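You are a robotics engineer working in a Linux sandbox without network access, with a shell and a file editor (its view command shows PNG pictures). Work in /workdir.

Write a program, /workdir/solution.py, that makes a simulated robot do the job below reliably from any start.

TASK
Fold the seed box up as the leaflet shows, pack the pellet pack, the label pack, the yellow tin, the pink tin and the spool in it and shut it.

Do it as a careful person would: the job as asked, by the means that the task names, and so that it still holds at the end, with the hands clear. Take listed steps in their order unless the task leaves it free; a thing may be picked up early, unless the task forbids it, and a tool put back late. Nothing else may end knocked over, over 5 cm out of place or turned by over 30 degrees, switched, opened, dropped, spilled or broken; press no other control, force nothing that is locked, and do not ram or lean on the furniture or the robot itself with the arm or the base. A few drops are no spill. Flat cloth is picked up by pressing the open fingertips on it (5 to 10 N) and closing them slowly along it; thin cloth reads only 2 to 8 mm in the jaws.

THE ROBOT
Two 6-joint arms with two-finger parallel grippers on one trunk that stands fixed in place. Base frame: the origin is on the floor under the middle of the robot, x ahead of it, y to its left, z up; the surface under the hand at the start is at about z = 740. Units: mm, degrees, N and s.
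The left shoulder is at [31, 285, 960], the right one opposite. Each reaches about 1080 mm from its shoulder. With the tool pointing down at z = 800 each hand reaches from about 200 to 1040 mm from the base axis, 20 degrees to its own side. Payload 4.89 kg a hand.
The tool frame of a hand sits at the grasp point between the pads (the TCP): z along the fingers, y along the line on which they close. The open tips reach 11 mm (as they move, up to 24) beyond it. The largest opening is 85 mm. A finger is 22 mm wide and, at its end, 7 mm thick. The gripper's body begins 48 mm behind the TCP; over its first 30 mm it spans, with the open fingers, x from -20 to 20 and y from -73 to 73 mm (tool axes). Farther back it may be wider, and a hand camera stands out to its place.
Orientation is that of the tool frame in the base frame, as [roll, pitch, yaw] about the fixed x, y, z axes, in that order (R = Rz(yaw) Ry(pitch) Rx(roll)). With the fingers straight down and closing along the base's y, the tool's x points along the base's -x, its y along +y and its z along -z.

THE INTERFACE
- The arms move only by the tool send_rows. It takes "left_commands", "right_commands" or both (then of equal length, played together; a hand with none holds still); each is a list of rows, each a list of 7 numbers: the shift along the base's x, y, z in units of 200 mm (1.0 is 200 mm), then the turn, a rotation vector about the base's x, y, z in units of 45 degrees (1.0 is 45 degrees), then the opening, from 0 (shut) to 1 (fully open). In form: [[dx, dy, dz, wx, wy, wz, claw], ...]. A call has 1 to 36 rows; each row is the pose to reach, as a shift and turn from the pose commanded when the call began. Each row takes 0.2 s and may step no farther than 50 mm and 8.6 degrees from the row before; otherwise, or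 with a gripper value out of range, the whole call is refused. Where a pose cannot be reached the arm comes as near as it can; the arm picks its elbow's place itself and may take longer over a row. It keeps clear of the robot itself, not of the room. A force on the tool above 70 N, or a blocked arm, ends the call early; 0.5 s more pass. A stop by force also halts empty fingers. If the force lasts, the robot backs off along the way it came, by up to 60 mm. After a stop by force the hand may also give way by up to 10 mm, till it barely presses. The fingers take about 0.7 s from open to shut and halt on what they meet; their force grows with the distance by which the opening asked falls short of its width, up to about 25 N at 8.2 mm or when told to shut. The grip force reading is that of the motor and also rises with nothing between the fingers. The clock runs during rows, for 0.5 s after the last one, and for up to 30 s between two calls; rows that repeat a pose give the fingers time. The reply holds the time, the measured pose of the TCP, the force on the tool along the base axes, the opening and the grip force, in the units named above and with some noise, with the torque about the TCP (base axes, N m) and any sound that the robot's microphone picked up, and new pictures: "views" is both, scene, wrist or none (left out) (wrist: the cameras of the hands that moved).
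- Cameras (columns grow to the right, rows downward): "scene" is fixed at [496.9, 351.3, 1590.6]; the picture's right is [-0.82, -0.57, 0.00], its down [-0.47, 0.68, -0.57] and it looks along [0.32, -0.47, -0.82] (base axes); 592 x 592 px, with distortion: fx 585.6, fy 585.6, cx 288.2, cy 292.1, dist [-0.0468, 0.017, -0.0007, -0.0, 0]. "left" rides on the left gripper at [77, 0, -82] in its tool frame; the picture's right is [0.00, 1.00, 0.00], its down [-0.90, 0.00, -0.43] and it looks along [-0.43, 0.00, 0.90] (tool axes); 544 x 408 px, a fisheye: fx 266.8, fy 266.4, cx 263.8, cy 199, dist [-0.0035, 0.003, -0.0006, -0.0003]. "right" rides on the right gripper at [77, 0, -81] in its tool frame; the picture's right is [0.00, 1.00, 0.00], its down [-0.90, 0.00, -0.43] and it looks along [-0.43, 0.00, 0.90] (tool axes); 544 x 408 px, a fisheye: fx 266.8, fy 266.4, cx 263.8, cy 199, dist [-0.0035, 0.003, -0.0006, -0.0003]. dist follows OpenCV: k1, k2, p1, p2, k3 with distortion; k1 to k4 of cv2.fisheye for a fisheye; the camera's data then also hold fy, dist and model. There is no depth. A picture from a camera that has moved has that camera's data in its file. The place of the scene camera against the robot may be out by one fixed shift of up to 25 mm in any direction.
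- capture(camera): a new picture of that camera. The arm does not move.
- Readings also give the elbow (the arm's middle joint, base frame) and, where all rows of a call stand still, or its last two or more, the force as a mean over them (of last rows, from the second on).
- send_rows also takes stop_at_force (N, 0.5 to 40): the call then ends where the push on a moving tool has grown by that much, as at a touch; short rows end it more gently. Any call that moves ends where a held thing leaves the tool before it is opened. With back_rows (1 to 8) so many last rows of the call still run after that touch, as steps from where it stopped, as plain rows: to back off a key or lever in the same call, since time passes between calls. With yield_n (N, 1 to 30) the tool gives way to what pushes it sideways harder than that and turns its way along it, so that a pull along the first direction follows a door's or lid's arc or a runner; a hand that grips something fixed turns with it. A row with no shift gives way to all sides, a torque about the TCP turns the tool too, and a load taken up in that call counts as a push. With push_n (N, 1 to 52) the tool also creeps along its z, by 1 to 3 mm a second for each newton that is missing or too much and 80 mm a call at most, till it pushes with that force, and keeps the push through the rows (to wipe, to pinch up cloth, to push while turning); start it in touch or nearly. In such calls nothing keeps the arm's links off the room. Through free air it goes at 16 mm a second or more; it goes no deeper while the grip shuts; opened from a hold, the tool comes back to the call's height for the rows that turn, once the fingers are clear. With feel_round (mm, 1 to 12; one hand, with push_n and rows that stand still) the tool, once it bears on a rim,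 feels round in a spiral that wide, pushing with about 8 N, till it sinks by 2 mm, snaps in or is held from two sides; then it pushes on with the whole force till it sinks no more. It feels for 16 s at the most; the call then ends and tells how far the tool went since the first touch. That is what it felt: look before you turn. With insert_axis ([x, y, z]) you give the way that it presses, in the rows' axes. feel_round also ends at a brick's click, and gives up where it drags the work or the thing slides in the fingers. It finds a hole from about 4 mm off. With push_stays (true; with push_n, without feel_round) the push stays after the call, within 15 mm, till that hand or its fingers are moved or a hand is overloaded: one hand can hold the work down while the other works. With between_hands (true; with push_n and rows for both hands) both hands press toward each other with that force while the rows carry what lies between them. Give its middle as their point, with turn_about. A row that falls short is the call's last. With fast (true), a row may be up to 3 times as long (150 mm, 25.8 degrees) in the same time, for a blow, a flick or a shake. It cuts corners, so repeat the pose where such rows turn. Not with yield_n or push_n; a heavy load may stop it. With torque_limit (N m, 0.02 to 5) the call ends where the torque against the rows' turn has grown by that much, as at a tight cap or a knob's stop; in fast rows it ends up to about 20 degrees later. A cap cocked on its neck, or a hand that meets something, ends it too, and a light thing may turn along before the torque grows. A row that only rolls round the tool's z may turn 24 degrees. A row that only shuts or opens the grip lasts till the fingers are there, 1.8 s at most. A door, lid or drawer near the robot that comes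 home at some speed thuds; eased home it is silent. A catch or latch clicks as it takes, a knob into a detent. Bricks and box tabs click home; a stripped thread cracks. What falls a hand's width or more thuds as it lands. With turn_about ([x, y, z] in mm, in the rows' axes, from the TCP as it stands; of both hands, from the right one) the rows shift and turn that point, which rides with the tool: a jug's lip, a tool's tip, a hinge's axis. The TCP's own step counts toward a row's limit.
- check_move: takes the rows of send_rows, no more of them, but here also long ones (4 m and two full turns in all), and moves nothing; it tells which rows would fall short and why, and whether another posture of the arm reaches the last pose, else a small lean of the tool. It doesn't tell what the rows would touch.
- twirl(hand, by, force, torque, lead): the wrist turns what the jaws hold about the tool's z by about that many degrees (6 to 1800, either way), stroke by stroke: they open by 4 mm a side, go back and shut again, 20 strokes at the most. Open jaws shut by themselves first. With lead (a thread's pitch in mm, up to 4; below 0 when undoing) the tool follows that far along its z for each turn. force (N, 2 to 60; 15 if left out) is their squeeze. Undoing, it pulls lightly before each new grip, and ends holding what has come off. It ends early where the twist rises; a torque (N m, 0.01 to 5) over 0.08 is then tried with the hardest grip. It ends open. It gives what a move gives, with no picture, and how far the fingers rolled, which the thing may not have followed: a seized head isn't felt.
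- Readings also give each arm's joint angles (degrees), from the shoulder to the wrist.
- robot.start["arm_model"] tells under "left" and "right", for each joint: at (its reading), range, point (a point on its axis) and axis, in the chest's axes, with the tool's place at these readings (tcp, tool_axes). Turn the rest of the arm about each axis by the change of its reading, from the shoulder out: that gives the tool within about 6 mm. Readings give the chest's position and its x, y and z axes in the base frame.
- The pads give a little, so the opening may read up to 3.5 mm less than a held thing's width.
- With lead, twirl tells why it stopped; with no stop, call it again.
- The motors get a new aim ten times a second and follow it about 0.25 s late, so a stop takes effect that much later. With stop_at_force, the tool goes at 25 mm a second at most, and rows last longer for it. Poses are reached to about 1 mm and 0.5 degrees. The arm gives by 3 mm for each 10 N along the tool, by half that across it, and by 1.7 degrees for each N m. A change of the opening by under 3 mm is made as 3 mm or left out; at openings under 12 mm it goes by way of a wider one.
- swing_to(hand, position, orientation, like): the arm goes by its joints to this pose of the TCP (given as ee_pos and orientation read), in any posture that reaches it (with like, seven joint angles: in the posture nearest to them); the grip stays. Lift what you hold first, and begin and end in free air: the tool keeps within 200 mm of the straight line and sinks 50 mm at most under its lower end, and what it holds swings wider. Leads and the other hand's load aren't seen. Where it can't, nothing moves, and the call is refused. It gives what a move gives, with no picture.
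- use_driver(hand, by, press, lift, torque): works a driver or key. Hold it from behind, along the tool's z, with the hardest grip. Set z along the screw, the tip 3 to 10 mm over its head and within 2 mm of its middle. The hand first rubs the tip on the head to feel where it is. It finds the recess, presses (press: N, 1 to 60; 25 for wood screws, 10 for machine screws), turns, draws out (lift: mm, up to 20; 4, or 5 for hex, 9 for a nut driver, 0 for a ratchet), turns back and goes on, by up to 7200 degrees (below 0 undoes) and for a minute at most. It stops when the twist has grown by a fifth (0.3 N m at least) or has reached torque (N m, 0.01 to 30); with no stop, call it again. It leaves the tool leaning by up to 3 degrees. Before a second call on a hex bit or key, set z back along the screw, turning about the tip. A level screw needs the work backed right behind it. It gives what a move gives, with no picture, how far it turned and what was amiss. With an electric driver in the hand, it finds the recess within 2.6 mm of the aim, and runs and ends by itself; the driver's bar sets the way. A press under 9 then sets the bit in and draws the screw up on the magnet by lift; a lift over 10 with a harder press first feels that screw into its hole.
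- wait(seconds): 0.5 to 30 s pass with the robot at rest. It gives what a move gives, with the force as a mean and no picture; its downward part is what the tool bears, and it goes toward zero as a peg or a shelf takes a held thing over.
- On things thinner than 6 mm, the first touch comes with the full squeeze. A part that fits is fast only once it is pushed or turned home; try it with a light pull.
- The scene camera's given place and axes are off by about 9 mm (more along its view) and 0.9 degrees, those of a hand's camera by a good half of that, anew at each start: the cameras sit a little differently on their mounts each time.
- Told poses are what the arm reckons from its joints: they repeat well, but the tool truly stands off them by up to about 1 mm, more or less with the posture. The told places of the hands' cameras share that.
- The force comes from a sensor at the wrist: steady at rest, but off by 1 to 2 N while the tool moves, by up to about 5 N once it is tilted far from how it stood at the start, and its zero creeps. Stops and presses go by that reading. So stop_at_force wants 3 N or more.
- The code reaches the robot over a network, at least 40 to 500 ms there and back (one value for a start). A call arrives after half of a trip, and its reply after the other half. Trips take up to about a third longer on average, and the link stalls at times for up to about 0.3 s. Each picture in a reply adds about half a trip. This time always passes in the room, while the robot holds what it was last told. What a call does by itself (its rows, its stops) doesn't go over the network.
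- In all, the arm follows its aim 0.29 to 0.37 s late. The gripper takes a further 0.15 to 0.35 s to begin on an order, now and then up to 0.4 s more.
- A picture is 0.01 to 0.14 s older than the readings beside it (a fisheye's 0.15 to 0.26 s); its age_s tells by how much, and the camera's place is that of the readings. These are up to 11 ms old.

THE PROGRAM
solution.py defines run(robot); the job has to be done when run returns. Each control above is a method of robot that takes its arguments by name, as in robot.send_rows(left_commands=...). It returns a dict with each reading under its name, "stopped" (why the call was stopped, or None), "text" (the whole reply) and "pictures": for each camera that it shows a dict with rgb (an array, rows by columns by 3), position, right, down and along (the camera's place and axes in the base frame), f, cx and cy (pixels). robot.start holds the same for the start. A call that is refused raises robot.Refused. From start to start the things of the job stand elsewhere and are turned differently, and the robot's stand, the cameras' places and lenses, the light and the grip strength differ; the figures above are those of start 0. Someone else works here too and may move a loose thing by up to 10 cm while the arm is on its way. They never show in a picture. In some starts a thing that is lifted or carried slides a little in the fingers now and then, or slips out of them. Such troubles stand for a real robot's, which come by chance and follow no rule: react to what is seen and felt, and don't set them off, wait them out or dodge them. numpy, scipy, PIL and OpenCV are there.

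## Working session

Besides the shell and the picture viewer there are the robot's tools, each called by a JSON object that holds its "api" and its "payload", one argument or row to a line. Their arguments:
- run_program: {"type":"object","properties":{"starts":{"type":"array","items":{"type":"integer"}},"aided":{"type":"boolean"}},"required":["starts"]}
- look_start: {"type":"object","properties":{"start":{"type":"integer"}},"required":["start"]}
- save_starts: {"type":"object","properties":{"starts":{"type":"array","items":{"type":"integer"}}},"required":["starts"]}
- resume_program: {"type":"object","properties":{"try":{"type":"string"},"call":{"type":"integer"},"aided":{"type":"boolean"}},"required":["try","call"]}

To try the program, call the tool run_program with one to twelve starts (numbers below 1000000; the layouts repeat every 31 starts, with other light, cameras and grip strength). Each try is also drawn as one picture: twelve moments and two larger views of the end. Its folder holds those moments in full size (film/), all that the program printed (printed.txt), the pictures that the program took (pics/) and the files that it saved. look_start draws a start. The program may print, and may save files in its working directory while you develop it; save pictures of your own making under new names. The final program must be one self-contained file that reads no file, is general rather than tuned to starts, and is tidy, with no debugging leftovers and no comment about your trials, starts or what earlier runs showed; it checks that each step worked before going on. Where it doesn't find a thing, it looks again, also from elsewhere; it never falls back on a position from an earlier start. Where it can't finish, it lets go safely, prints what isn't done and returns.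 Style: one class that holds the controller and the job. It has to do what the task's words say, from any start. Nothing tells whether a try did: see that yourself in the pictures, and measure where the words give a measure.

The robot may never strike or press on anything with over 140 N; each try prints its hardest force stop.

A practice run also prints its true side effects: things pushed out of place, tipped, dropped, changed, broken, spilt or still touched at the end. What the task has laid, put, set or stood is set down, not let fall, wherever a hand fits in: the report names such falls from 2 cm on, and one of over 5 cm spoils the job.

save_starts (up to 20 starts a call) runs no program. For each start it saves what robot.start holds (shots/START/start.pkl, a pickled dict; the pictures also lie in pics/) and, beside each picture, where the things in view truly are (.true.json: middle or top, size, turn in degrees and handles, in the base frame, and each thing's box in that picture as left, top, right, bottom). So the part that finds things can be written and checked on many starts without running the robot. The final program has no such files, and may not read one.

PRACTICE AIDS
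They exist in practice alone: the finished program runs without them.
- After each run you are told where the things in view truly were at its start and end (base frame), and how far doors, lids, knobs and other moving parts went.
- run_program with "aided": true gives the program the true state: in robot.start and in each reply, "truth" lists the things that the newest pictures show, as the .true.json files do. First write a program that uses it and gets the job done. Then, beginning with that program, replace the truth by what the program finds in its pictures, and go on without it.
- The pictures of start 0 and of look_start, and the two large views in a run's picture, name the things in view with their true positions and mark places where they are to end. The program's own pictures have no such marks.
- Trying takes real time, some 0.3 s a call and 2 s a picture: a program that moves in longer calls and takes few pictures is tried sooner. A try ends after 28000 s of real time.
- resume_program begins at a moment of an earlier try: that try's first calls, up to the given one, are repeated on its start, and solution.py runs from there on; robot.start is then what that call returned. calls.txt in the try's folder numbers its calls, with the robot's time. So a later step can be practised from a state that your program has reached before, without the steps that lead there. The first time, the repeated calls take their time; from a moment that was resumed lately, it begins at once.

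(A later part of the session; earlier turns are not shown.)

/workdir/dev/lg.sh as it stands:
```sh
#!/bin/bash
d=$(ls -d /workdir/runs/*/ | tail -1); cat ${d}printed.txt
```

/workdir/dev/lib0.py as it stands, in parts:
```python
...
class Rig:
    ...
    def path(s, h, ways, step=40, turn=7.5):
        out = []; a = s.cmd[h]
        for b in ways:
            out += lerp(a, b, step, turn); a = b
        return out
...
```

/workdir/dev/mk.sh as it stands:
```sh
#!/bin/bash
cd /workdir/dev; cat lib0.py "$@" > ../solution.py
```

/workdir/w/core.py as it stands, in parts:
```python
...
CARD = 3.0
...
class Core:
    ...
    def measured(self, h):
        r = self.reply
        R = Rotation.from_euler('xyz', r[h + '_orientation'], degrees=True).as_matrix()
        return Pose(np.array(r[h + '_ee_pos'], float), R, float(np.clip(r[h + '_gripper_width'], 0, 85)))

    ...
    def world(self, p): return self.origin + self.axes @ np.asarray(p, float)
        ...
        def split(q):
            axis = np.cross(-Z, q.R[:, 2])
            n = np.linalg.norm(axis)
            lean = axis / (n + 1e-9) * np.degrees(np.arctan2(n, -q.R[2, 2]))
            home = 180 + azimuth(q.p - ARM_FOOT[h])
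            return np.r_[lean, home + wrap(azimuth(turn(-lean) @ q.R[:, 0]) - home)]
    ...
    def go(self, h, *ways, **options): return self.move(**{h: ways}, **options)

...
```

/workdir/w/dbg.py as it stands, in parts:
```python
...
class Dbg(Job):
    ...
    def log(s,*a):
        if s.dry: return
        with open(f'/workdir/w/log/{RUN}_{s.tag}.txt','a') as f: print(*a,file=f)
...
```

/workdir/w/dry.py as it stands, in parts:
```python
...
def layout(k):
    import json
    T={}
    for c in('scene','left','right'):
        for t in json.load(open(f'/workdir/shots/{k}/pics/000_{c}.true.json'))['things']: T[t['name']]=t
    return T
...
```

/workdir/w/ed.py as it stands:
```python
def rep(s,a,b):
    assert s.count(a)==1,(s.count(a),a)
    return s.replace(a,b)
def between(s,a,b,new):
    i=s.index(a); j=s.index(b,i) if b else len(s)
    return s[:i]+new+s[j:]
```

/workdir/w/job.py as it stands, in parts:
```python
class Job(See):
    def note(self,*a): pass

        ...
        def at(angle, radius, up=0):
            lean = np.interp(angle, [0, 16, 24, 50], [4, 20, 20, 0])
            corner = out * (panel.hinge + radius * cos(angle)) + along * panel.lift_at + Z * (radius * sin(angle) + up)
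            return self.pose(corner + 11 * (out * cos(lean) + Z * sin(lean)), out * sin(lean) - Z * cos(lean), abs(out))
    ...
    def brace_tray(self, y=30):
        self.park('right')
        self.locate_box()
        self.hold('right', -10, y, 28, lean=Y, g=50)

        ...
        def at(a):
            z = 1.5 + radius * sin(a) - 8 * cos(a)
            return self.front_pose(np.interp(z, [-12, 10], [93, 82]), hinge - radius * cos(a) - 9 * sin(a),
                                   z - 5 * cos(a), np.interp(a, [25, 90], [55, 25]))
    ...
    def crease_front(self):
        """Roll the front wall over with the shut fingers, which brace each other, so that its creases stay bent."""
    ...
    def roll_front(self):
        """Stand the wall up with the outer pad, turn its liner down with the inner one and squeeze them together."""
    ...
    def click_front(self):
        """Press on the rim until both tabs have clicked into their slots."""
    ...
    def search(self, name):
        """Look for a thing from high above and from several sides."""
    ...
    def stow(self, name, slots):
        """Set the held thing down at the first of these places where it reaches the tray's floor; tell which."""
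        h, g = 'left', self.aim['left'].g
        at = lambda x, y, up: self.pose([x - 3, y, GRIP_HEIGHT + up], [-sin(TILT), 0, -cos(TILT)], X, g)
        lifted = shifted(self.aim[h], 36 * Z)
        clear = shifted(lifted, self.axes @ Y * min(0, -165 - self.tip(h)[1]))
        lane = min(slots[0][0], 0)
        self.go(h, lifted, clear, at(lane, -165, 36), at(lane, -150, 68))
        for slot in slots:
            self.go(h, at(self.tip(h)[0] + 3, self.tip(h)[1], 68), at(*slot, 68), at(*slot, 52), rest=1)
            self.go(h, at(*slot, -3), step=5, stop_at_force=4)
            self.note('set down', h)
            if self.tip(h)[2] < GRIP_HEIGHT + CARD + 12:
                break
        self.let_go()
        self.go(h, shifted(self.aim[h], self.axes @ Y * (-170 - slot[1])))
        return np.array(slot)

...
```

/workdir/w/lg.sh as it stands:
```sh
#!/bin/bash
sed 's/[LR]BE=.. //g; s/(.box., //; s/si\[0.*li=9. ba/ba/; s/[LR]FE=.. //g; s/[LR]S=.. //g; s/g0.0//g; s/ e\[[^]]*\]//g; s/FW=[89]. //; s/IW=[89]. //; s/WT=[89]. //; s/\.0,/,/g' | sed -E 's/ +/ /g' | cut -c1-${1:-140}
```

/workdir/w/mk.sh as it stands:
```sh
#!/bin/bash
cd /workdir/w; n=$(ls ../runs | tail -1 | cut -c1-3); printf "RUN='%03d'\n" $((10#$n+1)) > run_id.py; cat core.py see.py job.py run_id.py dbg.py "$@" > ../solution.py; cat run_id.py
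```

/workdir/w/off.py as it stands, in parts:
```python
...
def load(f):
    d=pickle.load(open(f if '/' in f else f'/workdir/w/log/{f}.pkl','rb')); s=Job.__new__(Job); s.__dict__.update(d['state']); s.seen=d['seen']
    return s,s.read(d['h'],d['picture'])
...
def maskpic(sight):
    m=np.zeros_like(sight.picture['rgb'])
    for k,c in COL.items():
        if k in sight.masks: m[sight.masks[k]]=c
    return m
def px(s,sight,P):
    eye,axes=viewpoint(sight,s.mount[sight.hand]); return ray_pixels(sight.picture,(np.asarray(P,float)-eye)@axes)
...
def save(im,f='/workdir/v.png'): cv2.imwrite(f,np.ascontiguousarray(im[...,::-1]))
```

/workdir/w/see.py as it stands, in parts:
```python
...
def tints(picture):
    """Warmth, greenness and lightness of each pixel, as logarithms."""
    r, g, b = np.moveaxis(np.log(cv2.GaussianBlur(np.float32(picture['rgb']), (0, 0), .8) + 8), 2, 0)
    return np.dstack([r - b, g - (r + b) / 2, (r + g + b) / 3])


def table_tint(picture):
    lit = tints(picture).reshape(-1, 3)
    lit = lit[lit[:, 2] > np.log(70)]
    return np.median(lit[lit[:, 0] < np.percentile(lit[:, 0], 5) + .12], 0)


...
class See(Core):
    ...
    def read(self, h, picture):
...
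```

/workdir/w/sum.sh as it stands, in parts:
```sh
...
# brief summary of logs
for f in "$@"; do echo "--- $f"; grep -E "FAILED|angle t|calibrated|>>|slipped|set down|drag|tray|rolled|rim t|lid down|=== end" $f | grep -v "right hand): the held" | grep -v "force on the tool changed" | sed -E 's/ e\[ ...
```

{"api": "resume_program", "payload": {
  "try": "053_start44",
  "call": 155,
  "aided": true
}}

```text
start 44: the program ran to its end; ended at 407 s after 8 calls; force stops 0; side effects: seed box is still touched; seed box front is still touched; seed box inner is still touched; picture: runs/054_start44/film.png
truly, at the start (base frame, mm): seed box middle [799.0, -248.0, 741.0], turned 166.0 degrees; pellet pack middle [909.0, 201.0, 752.0], turned 92.0 degrees; seed box inside top [799.0, -250.0, 743.0], turned 166.0 degrees; label pack middle [995.0, 10.0, 750.0], turned -75.0 degrees; yellow tin middle [824.0, 179.0, 751.0], turned 67.0 degrees; pink tin middle [791.0, 16.0, 751.0], turned -174.0 degrees; spool middle [657.0, -19.0, 753.0], turned -102.0 degrees; seed box right side middle [676.0, -218.0, 741.0], turned to 0.0 degrees (shut 90.0, open 0.0); seed box right back ear middle [649.0, -326.0, 741.0], turned to 0.0 degrees (shut 90.0, open 0.0); seed box right front ear middle [703.0, -109.0, 741.0], turned to -0.0 degrees (shut 90.0, open 0.0); seed box right lid wing middle [632.0, -436.0, 741.0], turned to 0.0 degrees (shut 90.0, open 0.0); seed box back wall middle [772.0, -357.0, 741.0], turned to -0.0 degrees (shut 90.0, open 0.0); seed box front wall middle [826.0, -139.0, 741.0], turned to -0.0 degrees (shut 90.0, open 0.0); seed box wall top middle [833.0, -111.0, 741.0], turned to -0.0 degrees (shut 90.0, open 0.0);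 seed box lid middle [746.0, -461.0, 741.0], turned to 0.0 degrees (shut 90.0, open 0.0); seed box inner wall middle [840.0, -84.0, 741.0], turned to -0.0 degrees (shut 90.0, open 0.0)
truly, at the end (base frame, mm): seed box middle [666.0, -228.0, 742.0], turned 178.0 degrees; pellet pack middle [909.0, 201.0, 752.0], turned 92.0 degrees; seed box inside top [666.0, -230.0, 744.0], turned 178.0 degrees; label pack middle [995.0, 10.0, 750.0], turned -75.0 degrees; yellow tin middle [824.0, 179.0, 751.0], turned 67.0 degrees; pink tin middle [791.0, 16.0, 751.0], turned -174.0 degrees; spool middle [658.0, 73.0, 753.0], turned -102.0 degrees; seed box right front ear middle [597.0, -143.0, 768.0], turned to 89.6 degrees (shut 90.0, open 0.0); seed box inner wall middle [669.0, -148.0, 771.0], turned to 108.4 degrees (shut 90.0, open 0.0); seed box front wall middle [669.0, -142.0, 768.0], turned to 89.9 degrees (shut 90.0, open 0.0); seed box wall top middle [669.0, -145.0, 795.0], turned to 71.7 degrees (shut 90.0, open 0.0); seed box back wall middle [663.0, -340.0, 741.0], turned to 0.4 degrees (shut 90.0, open 0.0); seed box left back ear middle [737.0, -314.0, 767.0], turned to 90.1 degrees (shut 90.0, open 0.0); seed box right back ear middle [591.0, -310.0, 767.0], turned to 89.4 degrees (shut 90.0, open 0.0); seed box right side middle [565.0, -225.0, 768.0], turned to 89.6 degrees (shut 90.0, open 0.0); seed box left side middle [768.0, -231.0, 768.0], turned to 89.7 degrees (shut 90.0, open 0.0)
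truly, parts that move: seed box right side turns from 90 (shut) to 0 (open) degrees: 0 at the start, 0 to 150.5 on the way, 89.6 at the end; seed box right back ear turns from 90 (shut) to 0 (open) degrees: 0 at the start, -42.8 to 166.8 on the way, 89.4 at the end; seed box right front ear turns from 90 (shut) to 0 (open) degrees: -0 at the start, -42.8 to 164.8 on the way, 89.6 at the end; seed box right lid wing turns from 90 (shut) to 0 (open) degrees: 0 at the start, 0 to 0.1 on the way, 0 at the end; seed box back wall turns from 90 (shut) to 0 (open) degrees: -0 at the start, -0 to 1.1 on the way, 0.4 at the end; seed box front wall turns from 90 (shut) to 0 (open) degrees: -0 at the start, -0 to 90.6 on the way, 89.9 at the end; seed box wall top turns from 90 (shut) to 0 (open) degrees: -0 at the start, -0.1 to 98.1 on the way, 71.7 at the end; seed box lid turns from 90 (shut) to 0 (open) degrees: 0 at the start, 0 to 0 on the way, 0 at the end
state loaded
```

```bash
cd /workdir/w; cat log/054_102.txt | sed 's/(.box., //; s/[LR]BE=.. //g; s/  */ /g' | cut -c1-190
```

```text
 look 156 FW=89 IW=96 LS=90 RFE=90 RS=90 WT=75 [666.0, -228.0, 741.0], 178.0, 0)
#156 stalled t=397 | L [ 52.3 -81.6 10.8] e[ 0.3 1.1 -0.2] F[-2.3 7.6 -0.8] g16.4 | R [-9.9 29.7 7.6] e[-1.5 0.8 11.4] F[ 0.8 -1.1 27.9] g54.4
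12.8 [-0.22, 0.22, 0.08]
 look 157 FW=90 IW=109 LS=90 RFE=90 RS=90 WT=71 [666.0, -228.0, 741.0], 178.0, 0)
#157 -83 13 t=400 | L [ 52.1 -84.8 11. ] e[ 0.2 -1.7 -2. ] F[-1.8 1.2 -4.1] g9.2
 look 158 FW=90 IW=109 LS=90 RFE=90 RS=90 WT=71 [666.0, -228.0, 742.0], 178.0, 0)
#158 -83 15 t=402 | L [ 52.2 -84.2 12.1] e[ 0.2 -1.1 -2.9] F[-1. -2.4 -7.7] g9.2
 look 159 BW=1 FW=90 IW=109 LS=90 RFE=90 RS=90 WT=71 [666.0, -228.0, 743.0], 178.0, 1)
#159 -83 17 t=404 | L [ 52.5 -84.2 14.2] e[ 0.5 -1. -2.8] F[-0.4 -3.3 -9.4] g9.2
 look 160 BW=1 FW=90 IW=109 LS=90 RFE=90 RS=90 WT=71 [666.0, -228.0, 743.0], 178.0, 1)
#160 -86 17 t=405 | L [ 52.3 -84.3 14.2] e[ 0.3 1.7 -2.8] F[ -1.4 4.3 -10.8] g9.5
 look 161 FW=90 IW=108 LS=90 RFE=90 RS=90 WT=72 [666.0, -228.0, 742.0], 178.0, 0)
#161 -83 14 t=407 | L [ 52.1 -84.5 12.1] e[ 0.1 -1.4 -1.9] F[ 0.3 -3.9 -8. ] g9.2
```

View /workdir/v.png

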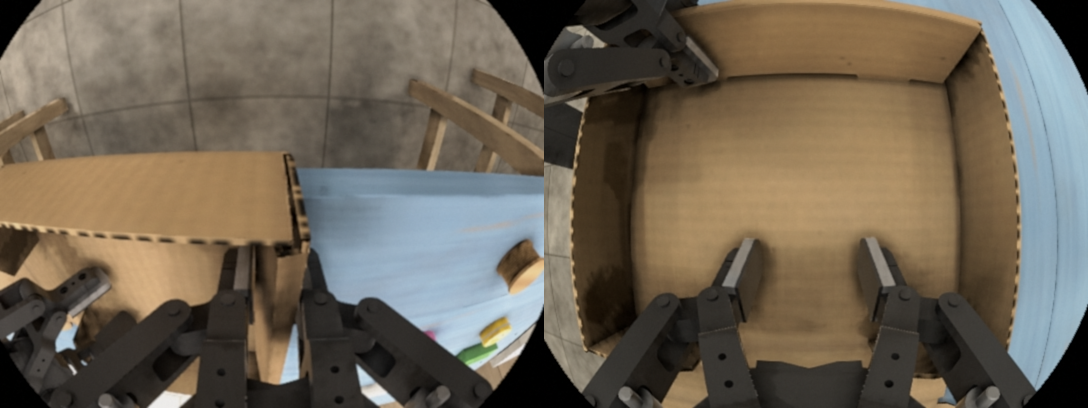

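```bash
cd /workdir/w; cat > /tmp/e.py <<'E'
from ed import *
s=open('job.py').read()
s=between(s,"        self.go(h, at(-36.5, 53, 25)","        self.go(h, self.aim[h]._replace(g=30 if flat",'''        arc = [(-40, 53, 25, 54), (-41.5, 42, 20, 51), (-44.5, 31, 14, 47), (-50, 21, 7, 41), (-58, 13, 0, 34), (-63, 9, 0, 30), (-66, 9, 0, 25)]
        self.go(h, *(at(*way) for way in arc), step=4, rest=2); self.note('rolled', h)
        for y, z, g in ((-70, 10, 18), (-74, 11, 12), (-83, 12, 0), (-83, 14, 0), (-84, 16, 0), (-86, 18, 0)):
            self.go(h, at(y, z, 0, g), step=4, rest=3); self.note('pinch', h)
            flat = self.measured(h).g < 3 * CARD + 2
            if flat:
                break
''')
open('job.py','w').write(s)
E
PYTHONPATH=. python /tmp/e.py; cat > t2.py <<'E'
def run(robot):
    s=Dbg(robot)
    s.crease_front()
    s.log('flat',s.roll_front())
    s.brace_tray()
    s.crease_front()
    s.peek='wrist'
    s.log('flat',s.roll_front())
    s.log('click',s.click_front())
E
./mk.sh t2.py
```

```text
RUN='055'
```

{"api": "resume_program", "payload": {
  "try": "053_start44",
  "call": 140,
  "aided": true
}}

```text
start 44: the program ran to its end; ended at 486 s after 52 calls; force stops 0; side effects: seed box is still touched; picture: runs/055_start44/film.png
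truly, at the start (base frame, mm): seed box middle [799.0, -248.0, 741.0], turned 166.0 degrees; pellet pack middle [909.0, 201.0, 752.0], turned 92.0 degrees; seed box inside top [799.0, -250.0, 743.0], turned 166.0 degrees; label pack middle [995.0, 10.0, 750.0], turned -75.0 degrees; yellow tin middle [824.0, 179.0, 751.0], turned 67.0 degrees; pink tin middle [791.0, 16.0, 751.0], turned -174.0 degrees; spool middle [657.0, -19.0, 753.0], turned -102.0 degrees; seed box right side middle [676.0, -218.0, 741.0], turned to 0.0 degrees (shut 90.0, open 0.0); seed box right back ear middle [649.0, -326.0, 741.0], turned to 0.0 degrees (shut 90.0, open 0.0); seed box right front ear middle [703.0, -109.0, 741.0], turned to -0.0 degrees (shut 90.0, open 0.0); seed box right lid wing middle [632.0, -436.0, 741.0], turned to 0.0 degrees (shut 90.0, open 0.0); seed box back wall middle [772.0, -357.0, 741.0], turned to -0.0 degrees (shut 90.0, open 0.0); seed box front wall middle [826.0, -139.0, 741.0], turned to -0.0 degrees (shut 90.0, open 0.0); seed box wall top middle [833.0, -111.0, 741.0], turned to -0.0 degrees (shut 90.0, open 0.0); seed box lid middle [746.0, -461.0, 741.0], turned to 0.0 degrees (shut 90.0, open 0.0); seed box inner wall middle [840.0, -84.0, 741.0], turned to -0.0 degrees (shut 90.0, open 0.0)
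truly, at the end (base frame, mm): seed box middle [667.0, -228.0, 741.0], turned 178.0 degrees; pellet pack middle [909.0, 201.0, 752.0], turned 92.0 degrees; seed box inside top [667.0, -230.0, 743.0], turned 178.0 degrees; label pack middle [995.0, 10.0, 750.0], turned -75.0 degrees; yellow tin middle [824.0, 179.0, 751.0], turned 67.0 degrees; pink tin middle [791.0, 16.0, 751.0], turned -174.0 degrees; spool middle [658.0, 73.0, 753.0], turned -102.0 degrees; seed box wall top middle [669.0, -144.0, 792.0], turned to 91.2 degrees (shut 90.0, open 0.0); seed box back wall middle [663.0, -340.0, 741.0], turned to 0.0 degrees (shut 90.0, open 0.0); seed box left back ear middle [737.0, -313.0, 767.0], turned to 90.1 degrees (shut 90.0, open 0.0); seed box right front ear middle [597.0, -142.0, 767.0], turned to 89.6 degrees (shut 90.0, open 0.0); seed box inner wall middle [669.0, -148.0, 767.0], turned to 88.0 degrees (shut 90.0, open 0.0); seed box front wall middle [669.0, -141.0, 767.0], turned to 89.4 degrees (shut 90.0, open 0.0); seed box right back ear middle [591.0, -309.0, 767.0], turned to 89.4 degrees (shut 90.0, open 0.0); seed box left side middle [768.0, -231.0, 767.0], turned to 89.4 degrees (shut 90.0, open 0.0); seed box right side middle [565.0, -225.0, 767.0], turned to 89.4 degrees (shut 90.0, open 0.0)
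truly, parts that move: seed box right side turns from 90 (shut) to 0 (open) degrees: 0 at the start, 0 to 150.5 on the way, 89.4 at the end; seed box right back ear turns from 90 (shut) to 0 (open) degrees: 0 at the start, -42.8 to 166.8 on the way, 89.4 at the end; seed box right front ear turns from 90 (shut) to 0 (open) degrees: -0 at the start, -42.8 to 164.8 on the way, 89.6 at the end; seed box right lid wing turns from 90 (shut) to 0 (open) degrees: 0 at the start, 0 to 0.1 on the way, 0 at the end; seed box back wall turns from 90 (shut) to 0 (open) degrees: -0 at the start, -0 to -0 on the way, 0 at the end; seed box front wall turns from 90 (shut) to 0 (open) degrees: -0 at the start, -0 to 90.6 on the way, 89.4 at the end; seed box wall top turns from 90 (shut) to 0 (open) degrees: -0 at the start, -0.1 to 98.1 on the way, 91.2 at the end; seed box lid turns from 90 (shut) to 0 (open) degrees: 0 at the start, 0 to 0 on the way, -0 at the end
state loaded
```

```bash
cd /workdir/w; cat log/055_102.txt | sed 's/(.box., //; s/[LR]BE=.. //g; s/  */ /g' | grep -vE " up t|down t|stop t|right hand\): the held" | cut -c1-150
```

```text
#142 over t=359 | L [ 39.9 -44.3 51.4] e[-0. -0.3 3.4] F[-0.7 -1.4 3.6] g0.0
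#152 >> stopped in row 13 (left hand): the held thing left the tool; the comma
#153 rolled t=392 | L [ 52.1 -77. 9.3] e[0.1 1.3 0.2] F[-1.1 6.4 0.8] g26.8
#154 pinch t=394 | L [ 51.9 -77.3 9.4] e[-0.1 1.4 -0.8] F[-0.5 6.3 -0.1] g24.5
#155 pinch t=395 | L [ 51.9 -79.9 9.8] e[-0.2 -0.2 -1.3] F[-1. 4.5 0. ] g19.6
#156 pinch t=398 | L [ 51.8 -84.8 9.9] e[-0.2 -1.8 -2.1] F[-1.7 0.8 -1.2] g9.2
flat True
 look 165 FW=90 IW=100 LS=90 RFE=90 RS=90 WT=79 [666.0, -228.0, 742.0], 178.0, 0)
#165 fit t=415 good 607 stray 0 err [ 0.4 -1. 0.2] si[0]=89 si[1]=89 frar[0]=89 frar[1]=90 baar[0]=88 baar[1]=91 fr=53 ri=56 li=33
#170 hold t=427 | R [-9.8 30. 7.8] e[-2.2 1.2 11.8] F[-0. -0. 27.5] g54.4
#172 over t=435 | L [ 40.9 -44.8 49.2] e[ 0.9 -0.8 1.2] F[ 0. -1.2 -0.8] g0.0
 look 180 FW=90 IW=99 LS=90 RFE=90 RS=89 WT=80 [666.0, -228.0, 741.0], 178.0, 0)
 look 181 FW=90 IW=99 LS=90 RFE=90 RS=89 WT=80 [666.0, -228.0, 741.0], 178.0, 0)
 look 182 FW=90 IW=99 LS=89 RFE=90 RS=89 WT=80 [666.0, -228.0, 741.0], 178.0, 0)
#182 >> heard: click, click 
#182 rolled t=467 | L [ 52.9 -79.4 10.3] e[ 1. -0.9 1.3] F[ 0.2 -0.7 -0.9] g25.6
 look 183 FW=90 IW=99 LS=89 RFE=90 RS=89 WT=80 [666.0, -228.0, 741.0], 178.0, 0)
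#183 pinch t=469 | L [ 53. -80.1 11. ] e[ 1. -1.1 1. ] F[-0.5 -2.1 -1.6] g18.0
 look 184 FW=90 IW=99 LS=89 RFE=90 RS=89 WT=80 [667.0, -228.0, 741.0], 178.0, 0)
#184 pinch t=470 | L [ 53.2 -82.5 11.3] e[ 1.2 -2.4 0.3] F[ 0.4 -4.4 -2.7] g12.8
 look 185 FW=90 IW=100 LS=89 RFE=90 RS=89 WT=81 [667.0, -228.0, 741.0], 178.0, 0)
#185 pinch t=472 | L [ 52.9 -84.6 12.3] e[ 0.9 -1.6 0.3] F[-0.3 -2.8 -0.5] g9.2
 look 186 FW=90 IW=98 LS=89 RFE=90 RS=89 WT=81 [667.0, -228.0, 741.0], 178.0, 0)
 look 187 FW=90 IW=98 LS=89 RFE=90 RS=89 WT=81 [667.0, -228.0, 741.0], 178.0, 0)
flat True
 look 188 FW=90 IW=98 LS=89 RFE=90 RS=89 WT=81 [667.0, -228.0, 741.0], 178.0, 0)
 look 189 FW=90 IW=94 LS=89 RFE=90 RS=89 WT=85 [667.0, -228.0, 741.0], 178.0, 0)
 look 190 FW=90 IW=89 LS=89 RFE=90 RS=89 WT=90 [667.0, -228.0, 741.0], 178.0, 0)
 look 191 FW=90 IW=88 LS=89 RFE=90 RS=89 WT=91 [667.0, -228.0, 741.0], 178.0, 0)
#191 rim t=485 | L [ 30.7 -81.4 55.5] e[ 0.7 1. 19.7] F[ 6.4 -0.5 33.4] g0.0
 look 192 FW=89 IW=88 LS=89 RFE=90 RS=89 WT=91 [667.0, -228.0, 741.0], 178.0, 0)
click True
```

```bash
cd /workdir/w; for t in 352 793 244 457 649 890 290 078 493; do f=log/053_$t.txt; echo "-- $t drags $(grep -c ' drag t' $f) edges $(grep -c ' edge t' $f) angles: $(grep 'angle t' $f | awk '{printf "%s ",$5}')"; grep -E "slipped|on top|set down|gripped|tray t" $f | ./lg.sh 70 | sed -E 's/#[0-9]+ //; s/ t=[0-9]+//; s/\| L //; s/set down/SD/; s/gripped \[[^]]*\] F\[[^]]*\]/G/; s/ F\[[^]]*\]//; s/tray //; s/ (pack|tin)//' | tr '\n' ';'; echo; done; echo; cat log/053_*.txt | grep " thing t" | awk '{print}' | sed -E 's/.*t=[0-9]+ //' | python -c "
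import sys,re
for l in sys.stdin:
    m=re.match(r'(\D+) ([\d.]+) .*err (.*)',l)
    e=[float(x) for x in re.findall(r'-?[\d.]+',m[3])] if m[3].strip()!='?' else [0,0,0]
    if float(m[2])<.7 or max(map(abs,e))>4: print(l.strip())"; cat log/053_*.txt | grep " fit t" | python -c "
import sys,re
for l in sys.stdin:
    m=re.search(r'good (\d+) stray (\d+) err (\[.*?\]|\?)',l)
    e=[float(x) for x in re.findall(r'-?[\d.]+',m[3])] or [0,0,0]
    if int(m[1])<330 or int(m[2])>int(m[1])/8 or max(map(abs,e[:2]))>3.3 or abs(e[2])>1.1: print(l.strip()[:150])"
```

```text
-- 352 drags 2 edges 4 angles: 86.8 86.1 94.1 94.6 66.5 
on top [-316.1 -252.6 27.4] ;on top [-292.4 -271.1 27.2] ;G g39.3;SD [ 41.8 -26.6 10.4] g39.3;G g29.6;SD [-45. -32.3 10.5] g29.6;G g49.7;SD [-61.3 24.5 8.4] g49.7;G g49.7;SD [-2.1 35.3 8.5] g49.7;G g43.9;SD [54.6 28.9 12.2] g43.9;pellet 0.81 [ 66.4 -20. ];label 1.00 [ -9.6 -24.2];yellow 0.83 [-53.7 31.7];pink 0.85 [ 6.3 39.9];spool 1.12 [58.3 32. ];
-- 793 drags 2 edges 5 angles: 87.1 86.3 93.7 94.4 68.4 
G g50.0;G g29.6;SD [-44.5 -32.5 10.9] g29.6;on top [-277.8 -199.6 27.3] ;G g39.2;SD [ 41.1 -27.1 10.4] g39.2;G g49.2;SD [-62.3 24.6 8.8] g49.2;G g50.0;SD [-2.5 34.4 8.7] g50.0;G g44.0;slipped [ -2. -150.1 77.2] g36.8;pellet 0.96 [ 61.3 -15.4];label 1.00 [-10.7 -23.5];yellow 0.88 [-58.8 28.4];pink 0.82 [ 1.1 40.5];spool 0.29 [69.2 28.6];G g44.0;SD [53.6 27.8 24.3] g44.0;SD [50.8 27.7 24.2] g44.0;SD [53.7 28.2 24.1] g44.0;pellet 0.98 [ 61.7 -19.5];label 1.00 [-10.3 -27.6];yellow 0.90 [-58.5 28.2];pink 0.89 [ 1.5 40.4];spool 1.38 [53.5 24.5];
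-- 244 drags 3 edges 5 angles: 86.4 86.2 94.1 94.7 69.4 
G g39.2;G g39.2;SD [ 40.8 -27.6 10.2] g39.2;G g49.3;SD [-61.8 24.1 12.6] g49.3;on top [-264.8 -234. 22.8] ;G g29.1;SD [-44.5 -32.3 10.3] g29.1;G g49.3;slipped [ -78.2 -177.3 43.5] g44.0;pellet 0.99 [ 56.2 -20.7];label 1.00 [-11.8 -21.8];yellow 0.87 [-56.6 29.5];pink 0.00 [168.7 689.2];spool 0.33 [71.5 23.6];G g49.3;SD [-3. 35. 8.6] g49.3;G g43.1;SD [54.4 28. 8.8] g43.1;pellet 0.96 [ 40. -24.8];label 1.00 [-12. -25.6];yellow 0.87 [-60.7 25.7];pink 0.86 [ 3.1 38.6];spool 1.12 [55.3 27.4];
-- 457 drags 2 edges 3 angles: 86.9 87.9 93.1 94.9 66.4 
G g39.2;SD [ 42. -27.3 10.1] g39.2;G g49.9;SD [-62.1 23.9 8.6] g49.9;on top [-284.3 -174.7 23.2] ;G g29.7;SD [-44.7 -31.3 10.8] g29.7;G g49.5;SD [-3. 34.3 8.8] g49.5;on top [-329.7 -264.5 29.3] ;G g43.6;SD [53.6 28.3 12.3] g43.6;pellet 0.90 [ 64.3 -21.5];label 1.00 [ -7.7 -22.1];yellow 0.43 [-64.1 29.5];pink 0.74 [ 7.8 42.1];spool 1.25 [59.9 30.5];
-- 649 drags 1 edges 5 angles: 86.6 86.5 93.9 93.9 66.2 
G g29.1;SD [-44.6 -32.5 11.3] g29.1;on top [-298.9 -187.8 27.8] ;G g39.2;SD [ 41.5 -26.9 9.4] g39.2;G g50.1;SD [-61.6 24. 8.6] g50.1;G g49.3;SD [-2.3 35.2 8.5] g49.3;G g43.1;SD [53.9 28.3 8.9] g43.1;pellet 0.92 [ 24.9 -27.8];label 1.00 [-11.1 -23.4];yellow 0.79 [-66.4 29.3];pink 0.87 [ 5.7 40.4];spool 1.10 [57.6 31.8];
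-- 890 drags 2 edges 3 angles: 86.1 86.5 93.1 94.2 64.1 
G g39.3;G g39.3;SD [ 41.6 -27.2 10.3] g39.3;G g29.6;SD [-44.9 -31.9 11. ] g29.6;G g49.6;SD [-61.3 24. 9. ] g49.6;G g49.1;slipped [ -2.6 -150.7 76.7] g44.7;pellet 0.86 [ 38.4 -18.2];label 1.00 [ -5.6 -22.7];yellow 0.87 [-54.2 28.8];pink 0.00 [174.5 683.4];spool 0.30 [73.9 26.2];G g49.6;SD [-22.6 22.2 29.6] g49.1;SD [-3. 22.2 10.9] g49.1;on top [-379.7 -341.7 30.5] ;G g44.1;SD [38.6 24.6 30. ] g44.1;SD [59.4 25.5 10.8] g44.1;pellet 0.78 [ 30.5 -26.6];label 1.00 [ -5.5 -31.1];yellow 0.87 [-54.2 28.4];pink 0.91 [ 9.9 25.1];spool 1.36 [65.9 25.8];
-- 290 drags 2 edges 3 angles: 87.0 86.7 92.2 94.6 68.4 
G g49.2;G g39.2;SD [ 41.6 -26.8 10.5] g39.2;G g29.6;SD [-45.4 -32.4 10.3] g29.6;G g50.0;SD [-61.3 24.6 8.7] g50.0;G g50.0;SD [-2.2 34.5 8.9] g50.0;G g44.0;SD [54.2 28.4 12.7] g44.0;pellet 1.00 [ 29.3 -27.5];label 1.00 [ -6.8 -24.1];yellow 0.88 [-51.7 27.1];pink 0.91 [ 4.1 40.1];spool 1.28 [60.3 29. ];
-- 078 drags 4 edges 3 angles: 86.2 87.1 91.1 94.1 66.6 
G g39.7;SD [ 41.7 -27.4 10.6] g39.7;G g29.6;SD [-45. -32. 10.] g29.6;G g49.3;SD [-61. 23.5 8.3] g49.3;G g49.3;SD [-2.1 34.6 9.1] g49.3;G g44.0;SD [53.1 29.1 12.2] g44.0;pellet 0.96 [ 29.9 -28.9];label 1.00 [ -6.3 -21.6];yellow 0.86 [-55.2 29.5];pink 0.87 [ 8.6 38.7];spool 1.25 [60.7 31.7];
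-- 493 drags 1 edges 3 angles: 86.7 86.6 92.9 95.1 67.9 
on top [-197.2 -354.3 27.1] ;G g39.7;SD [ 42.3 -27.3 9.9] g39.7;G g29.7;SD [-45.7 -32.4 10.6] g29.7;on top [-274.1 -157.9 25.2] ;G g50.0;SD [-61.4 24.5 8.4] g50.0;G g49.7;SD [-2.9 34.7 8.8] g49.1;G g43.5;SD [54.4 27.9 9.3] g43.5;pellet 1.00 [ 26. -30.7];label 1.00 [-10.1 -22.8];yellow 0.89 [-58.2 29. ];pink 0.91 [ 5.7 37.2];spool 1.05 [57.8 29.4];

yellow tin 0.00 [] err ?
yellow tin 0.25 [ 743.3 -179.2   -5.6] err [ 26.3 -15.2   0. ]
yellow tin 0.00 [ 728. -164.    0.] err [11.  0.  0.]
yellow tin 0.00 [] err ?
yellow tin 0.00 [] err ?
yellow tin 0.61 [651.2 -69.5  -1.8] err [-1.8  1.5 -0. ]
spool 1.05 [1042.9  199.1    2.8] err [ 4.9 -1.9 -0. ]
#22 fit t=45 good 162 stray 311 err [-25.8   5.8   6.2]
#22 fit t=45 good 164 stray 320 err [-24.4   5.7   5.9]
```

```bash
cd /workdir/w; for t in 352 793 244 649; do echo "-- $t"; grep -E " edge t| arc t" log/053_$t.txt | ./lg.sh 120 | sed -E 's/t=[0-9]+ //; s/\| L \[[^]]*\]/L/'; done; ls log/053_457_*.pkl | tail -12 | tr '\n' ' '; grep "tray t" log/053_457.txt | head -1; grep "tray t" log/053_890.txt | head -1;  grep -B6 -A3 "good 162" log/053_*.txt | ./lg.sh 160
```

```text
-- 352
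#55 edge | R [-163.2 -24.7 0.6] F[-18.6 -0.6 3.6] 
#56 arc L F[ 8.8 0.2 36.2] | R [-137.6 -24.8 44.8] F[-10.6 1.1 9.7] 
#186 edge | R [-150.1 202.4 0.9] F[-16.2 -0.2 3.3] 
#187 arc L F[ 7.4 1. 35.9] | R [-125. 202.4 31.8] F[-0.1 0.2 0. ] 
#192 edge | R [-150.2 202.3 0.5] F[-19.6 0.2 3.3] 
#193 arc L F[ 7.3 1. 36. ] | R [-126. 202.4 31.5] F[-5.9 -0.1 2.9] 
#210 edge | R [-10.6 354. 0.6] F[-1.5 18.6 4. ] 
#211 arc L F[ 0. -7.7 34.4] | R [-10.7 333.8 37.1] F[ 3.1 12.3 12.8] 
-- 793
#69 edge | R [-163. -24. 0.9] F[-18.2 1.2 3. ] 
#70 arc L F[ 7.5 1.3 35.3] | R [-133.8 -24.4 38.6] F[0.3 0. 0.1] 
#75 edge | R [-162.7 -23.9 1.1] F[-21.8 0.2 2.6] 
#76 arc L F[ 8.2 1.2 35.4] | R [-138.1 -23.8 44.6] F[-10.9 -0.4 10.4] 
#206 edge | R [-150.7 202.6 0.7] F[-16.9 1. 4.6] 
#207 arc L F[ 8.8 -0.4 35.8] | R [-124.9 202.9 31.1] F[-0.1 0. -0.4] 
#212 edge | R [-150.6 202.7 1.2] F[-21.3 0.2 2.6] 
#213 arc L F[ 8.9 -0.2 35.8] | R [-126.4 202.8 32. ] F[-5.9 0.1 2.3] 
#230 edge | R [-11.1 356.1 0.9] F[ 1.1 18.5 4.7] 
#231 arc L F[-0.3 -9.4 35.2] | R [-11.1 334.8 37.9] F[ 1.3 12. 13.1] 
-- 244
#78 edge | R [-163. -24.1 0.9] F[-18.5 -0.1 2.9] 
#79 arc L F[ 8.5 0. 35.8] | R [-132.6 -24.1 38.6] F[ 0.3 0.2 -0.5] 
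#84 edge | R [-162.9 -24.3 0.7] F[-21.4 0.3 3.8] 
#85 arc L F[ 8.7 -0. 35.9] | R [-134.6 -24.2 39. ] F[-5.8 -0.4 2.2] 
#215 edge | R [-150.2 202.3 0.8] F[-18.5 0.9 3.3] 
#216 arc L F[ 9.2 -0.1 34.8] | R [-124.7 201.7 31.1] F[ 0.2 -0.1 -0.2] 
#221 edge | R [-150.4 202.1 0.7] F[-22.7 -0.6 3.2] 
#222 arc L F[ 9.1 -0.6 34.9] | R [-126.1 201.9 31. ] F[-6. 0.2 2.2] 
#239 edge | R [-10.5 356. 0.7] F[-0.4 17.8 3.8] 
#240 arc L F[ 0.6 -9.3 35.8] | R [-10.4 334.1 38.2] F[ 2.8 11. 11.4] 
-- 649
#44 edge | R [-162.9 -23.7 1.2] F[-17.5 -0.6 4.7] 
#45 arc L F[ 9.2 -1.8 35.6] | R [-137.5 -23.9 45.4] F[-10.2 -0.4 9.1] 
#176 edge | R [-150.1 201.8 1. ] F[-17.8 0. 3.4] 
#177 arc L F[ 9.2 -0.3 35.5] | R [-125. 202.1 31.4] F[-0.2 0.1 -0.6] 
#182 edge | R [-150.1 202.4 1.4] F[-21.4 0.9 2.6] 
#183 arc L F[ 9.1 -0.2 35.5] | R [-126.1 202.3 32.2] F[-6. 0.3 2.2] 
#202 edge | R [-11.1 353.7 1.1] F[-1.3 18.6 3.8] 
#203 arc L F[-0.2 -8.4 35.1] | R [-10.4 328.7 31.5] F[-0. 0.3 -0.1] 
#207 edge | R [-10.9 353.8 1.2] F[-0.4 20. 3.9] 
#208 arc L F[-0.4 -8.3 35.1] | R [-10.4 329.6 31.2] F[0.1 4.8 1.7] 
log/053_457_259.pkl log/053_457_270.pkl log/053_457_281.pkl log/053_457_287.pkl log/053_457_300.pkl log/053_457_305.pkl log/053_457_308.pkl log/053_457_311.pkl log/053_457_314.pkl log/053_457_317.pkl log/053_457_340.pkl log/053_457_342.pkl #300 tray t=796 pellet pack 0.90 [ 64.3 -21.5]
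#284 tray t=694 pellet pack 0.86 [ 38.4 -18.2]
log/053_078.txt-#13 thing t=23 yellow tin 1.10 [928.9 74.6 5.5] err [ 0.9 -1.4 -0. ]
log/053_078.txt-#13 thing t=23 pink tin 1.10 [863.7 182.1 -1. ] err [ 1.7 -0.9 -0. ]
log/053_078.txt-#13 thing t=23 spool 1.19 [697.8 28.4 2.2] err [ 0.8 -0.6 0. ]
log/053_078.txt-=== place_blank after call 13 t=22.6 edge=639.5572323403466
log/053_078.txt-#17 drag t=38 | L [ 209.5 -110.6 4.7] F[-2.1 -4. 5.4] | R [-38.8 273.8 4.2] F[-4.6 4. 9.6] 
log/053_078.txt- look 22 [808, -239, 742.0], 163, 0)
log/053_078.txt:#22 fit t=45 good 162 stray 311 err [-25.8 5.8 6.2] 
log/053_078.txt-#22 fit t=45 good 164 stray 320 err [-24.4 5.7 5.9] 
log/053_078.txt-#22 fit t=45 good 782 stray 81 err [ 0.1 -0.2 -0.1] 
log/053_078.txt-#26 drag t=56 | L [ 158.8 -138.1 6.8] F[-4.4 -3.1 9.5] | R [-41. 258.5 4.1] F[-3.6 3.5 9.8] 
```

```bash
cd /workdir/w; python - <<'E'
import sys; sys.path.insert(0,'/workdir/w')
from off import *
rows=[]
for f in ('053_457_300','053_890_284'):
    s,sight=load(f)
    c=px(s,sight,s.world([0,0,20])).astype(int)
    crop=lambda im: cv2.resize(im[max(0,c[1]-75):c[1]+75,c[0]-75:c[0]+75],(450,450),interpolation=cv2.INTER_CUBIC)
    rows+= [crop(sight.picture['rgb']),crop(maskpic(sight))]
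save(np.hstack(rows))
E
```

```text
(no output)
```

View /workdir/v.png

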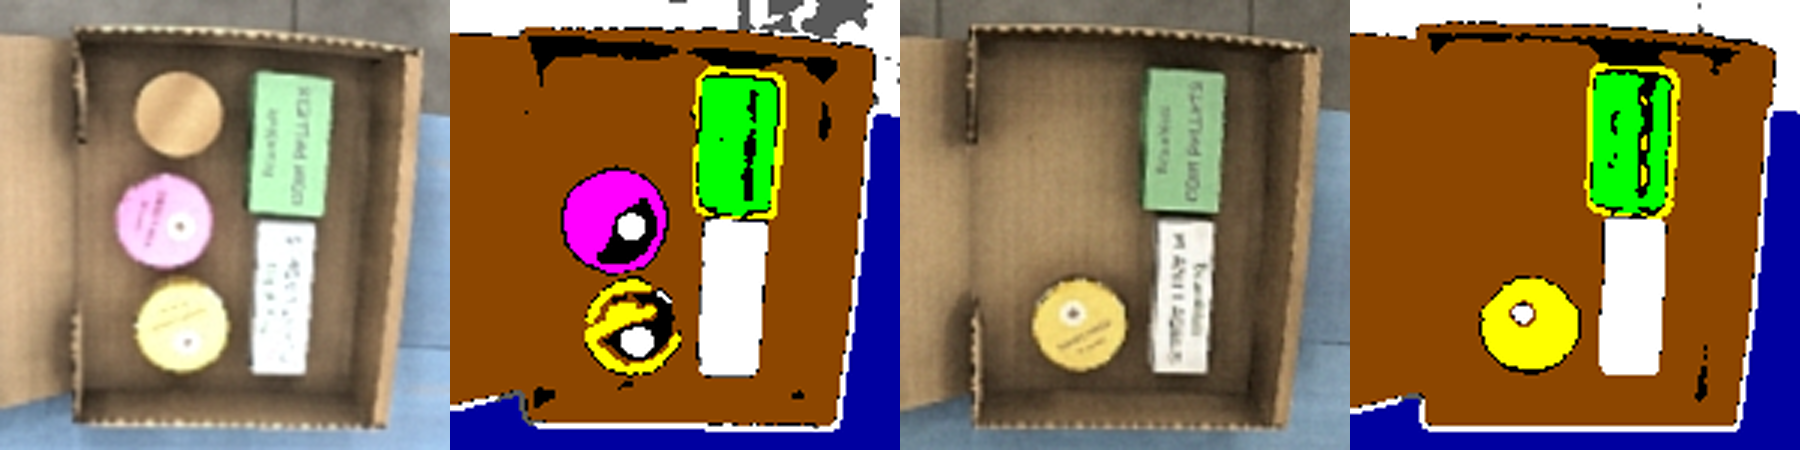

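```bash
cd /workdir/w; python - <<'E'
import sys,re,glob; sys.path.insert(0,'/workdir/w')
from off import *
s,sight=load('053_457_300')
t=tints(sight.picture)-s.table_tint['right']
for name,p in (('yellow',(-59,24,25)),('pink',(0,35,25)),('spool',(57,28,29)),('pellet',(44,-27,27)),('floor',(0,-2,3)),('lid',(0,110,20))):
    P=np.array([s.world(np.add(p,(dx,dy,0))) for dx in range(-14,15,2) for dy in (range(-14,15,2) if name!='floor' else [0])]); c=px(s,sight,P).round().astype(int)
    v=t[c[:,1],c[:,0]]; print(name,np.percentile(v,[10,50,90],axis=0).T.round(2).tolist(),np.median(sight.picture['rgb'][c[:,1],c[:,0]],0))
for f in sorted(glob.glob('log/05[13]_*.txt')):
    last={}; ev=''
    for l in open(f):
        if re.search('on top|slipped|gripped',l): ev=l.split()[1]
        m=re.search(r'#(\d+) thing t=\d+ (\D+) ([\d.]+) \[(.*?)\]',l)
        if m and float(m[3])>.45:
            p=np.array(m[4].split(),float)[:2]
            if m[2] in last and np.linalg.norm(p-last[m[2]])>10: print(f[4:11],m[1],m[2],(p-last[m[2]]).round(),ev)
            last[m[2]]=p; ev=''
E
```

```text
yellow [[0.38, 0.54, 0.62], [0.01, 0.09, 0.12], [0.11, 0.16, 0.21]] [255. 254. 205.]
pink [[0.33, 0.34, 0.38], [-0.27, -0.14, -0.02], [0.08, 0.18, 0.21]] [255. 223. 254.]
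spool [[0.76, 0.8, 0.83], [0.04, 0.05, 0.06], [-0.15, -0.07, 0.0]] [233. 196. 144.]
pellet [[0.31, 0.31, 0.32], [0.18, 0.21, 0.23], [-0.06, 0.04, 0.07]] [194. 249. 198.]
floor [[0.74, 0.75, 0.75], [-0.01, 0.0, 0.01], [-0.63, -0.58, -0.51]] [136. 110.  87.]
lid [[0.69, 0.7, 0.73], [0.02, 0.02, 0.03], [-0.13, -0.08, -0.07]] [220. 188. 150.]
051_140 255 pellet pack [-47. 126.] on
051_140 272 label pack [-39.   8.] on
051_244 263 pellet pack [-40.  80.] gripped
051_244 280 label pack [-17. 104.] on
051_244 289 label pack [-17.  47.] on
051_310 241 pellet pack [ -9. 101.] gripped
051_310 258 label pack [-107.   45.] on
053_244 268 pellet pack [-48.  74.] gripped
053_244 296 label pack [-52.  43.] on
053_244 320 pink tin [12. -0.] slipped
053_244 322 pink tin [ 54. -33.] 
053_290 270 yellow tin [ 75. 136.] gripped
053_352 245 pellet pack [-24.  19.] on
053_352 253 pellet pack [-12.   4.] on
053_457 259 label pack [-62.  28.] on
053_457 287 spool [-48.  15.] on
053_493 231 pellet pack [-28.   7.] on
053_493 259 yellow tin [-86. -26.] on
053_649 235 label pack [-57.  10.] 
053_649 254 pellet pack [-114.   47.] on
053_793 276 pellet pack [-94.  40.] on
053_793 287 yellow tin [ 84. 270.] gripped
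053_793 322 spool [  31. -126.] slipped
053_890 243 pellet pack [106. 267.] gripped
053_890 289 pink tin [-247. -134.] slipped
053_890 310 spool [-70.  15.] on
```

```bash
cd /workdir/w; python - <<'E'
import json,numpy as np
from dry import layout
rows=[]
for k in range(31):
    T=layout(k); b=T['seed box']; L=T.get('leaflet')
    th=np.array([T[n]['centre'][:2] for n in ('pellet pack','label pack','yellow tin','pink tin','spool')])
    D=np.linalg.norm(th[:,None]-th[None],axis=2)+np.eye(5)*999
    print(k,[int(x) for x in b['centre'][:2]],int(b['yaw']),'x',int(th[:,0].min()),int(th[:,0].max()),'y',int(th[:,1].min()),int(th[:,1].max()),'d',int(D.min()),'leaf',L and ([int(x) for x in L['centre']],int(L['yaw'])))
print(L or T.keys())
E
```

```text
0 [803, -305] 173 x 751 986 y 35 228 d 98 leaf None
1 [771, -304] -170 x 672 960 y -29 170 d 95 leaf None
2 [739, -177] 177 x 700 976 y 71 275 d 104 leaf None
3 [781, -228] -166 x 691 944 y 17 249 d 128 leaf None
4 [744, -279] -176 x 668 980 y -47 207 d 109 leaf None
5 [823, -167] -162 x 741 982 y 23 220 d 84 leaf None
6 [807, -219] 162 x 766 1006 y 6 234 d 97 leaf None
7 [738, -172] 158 x 695 947 y -34 220 d 98 leaf None
8 [802, -141] -177 x 635 1038 y 17 204 d 110 leaf None
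9 [752, -245] 173 x 638 952 y -24 242 d 112 leaf None
10 [811, -219] -176 x 659 893 y 35 263 d 107 leaf None
11 [846, -133] 158 x 713 937 y 158 324 d 77 leaf None
12 [734, -289] 168 x 694 900 y -10 192 d 81 leaf None
13 [799, -248] 166 x 657 995 y -18 201 d 87 leaf None
14 [790, -265] 159 x 708 923 y 14 275 d 85 leaf None
15 [756, -291] 161 x 650 934 y -19 197 d 99 leaf None
16 [810, -233] 172 x 641 944 y 38 232 d 92 leaf None
17 [751, -67] 171 x 689 914 y 153 416 d 116 leaf None
18 [776, -158] 179 x 652 867 y 94 338 d 101 leaf None
19 [845, -137] 163 x 719 914 y 149 348 d 80 leaf None
20 [773, 12] -150 x 666 888 y 247 363 d 98 leaf None
21 [761, -228] 157 x 727 980 y 4 312 d 98 leaf None
22 [871, -252] 154 x 697 928 y 29 260 d 105 leaf None
23 [775, -268] 152 x 795 975 y -14 173 d 93 leaf None
24 [820, -201] -176 x 752 984 y 22 227 d 98 leaf None
25 [827, -211] -164 x 637 936 y -71 145 d 121 leaf None
26 [801, -132] 178 x 659 937 y 118 318 d 109 leaf None
27 [763, -250] -152 x 668 932 y -21 187 d 102 leaf None
28 [783, -248] -3 x 696 920 y 150 345 d 88 leaf None
29 [799, -173] -165 x 651 982 y 111 254 d 95 leaf None
30 [812, -103] -166 x 717 1039 y 157 365 d 107 leaf None
dict_keys(['seed box', 'pellet pack', 'seed box inside', 'label pack', 'yellow tin', 'pink tin', 'spool', 'seed box right back ear', 'seed box right side', 'seed box right lid wing', 'seed box right front ear', 'seed box back wall', 'seed box lid', 'seed box front wall', 'seed box wall top', 'seed box inner wall'])
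```

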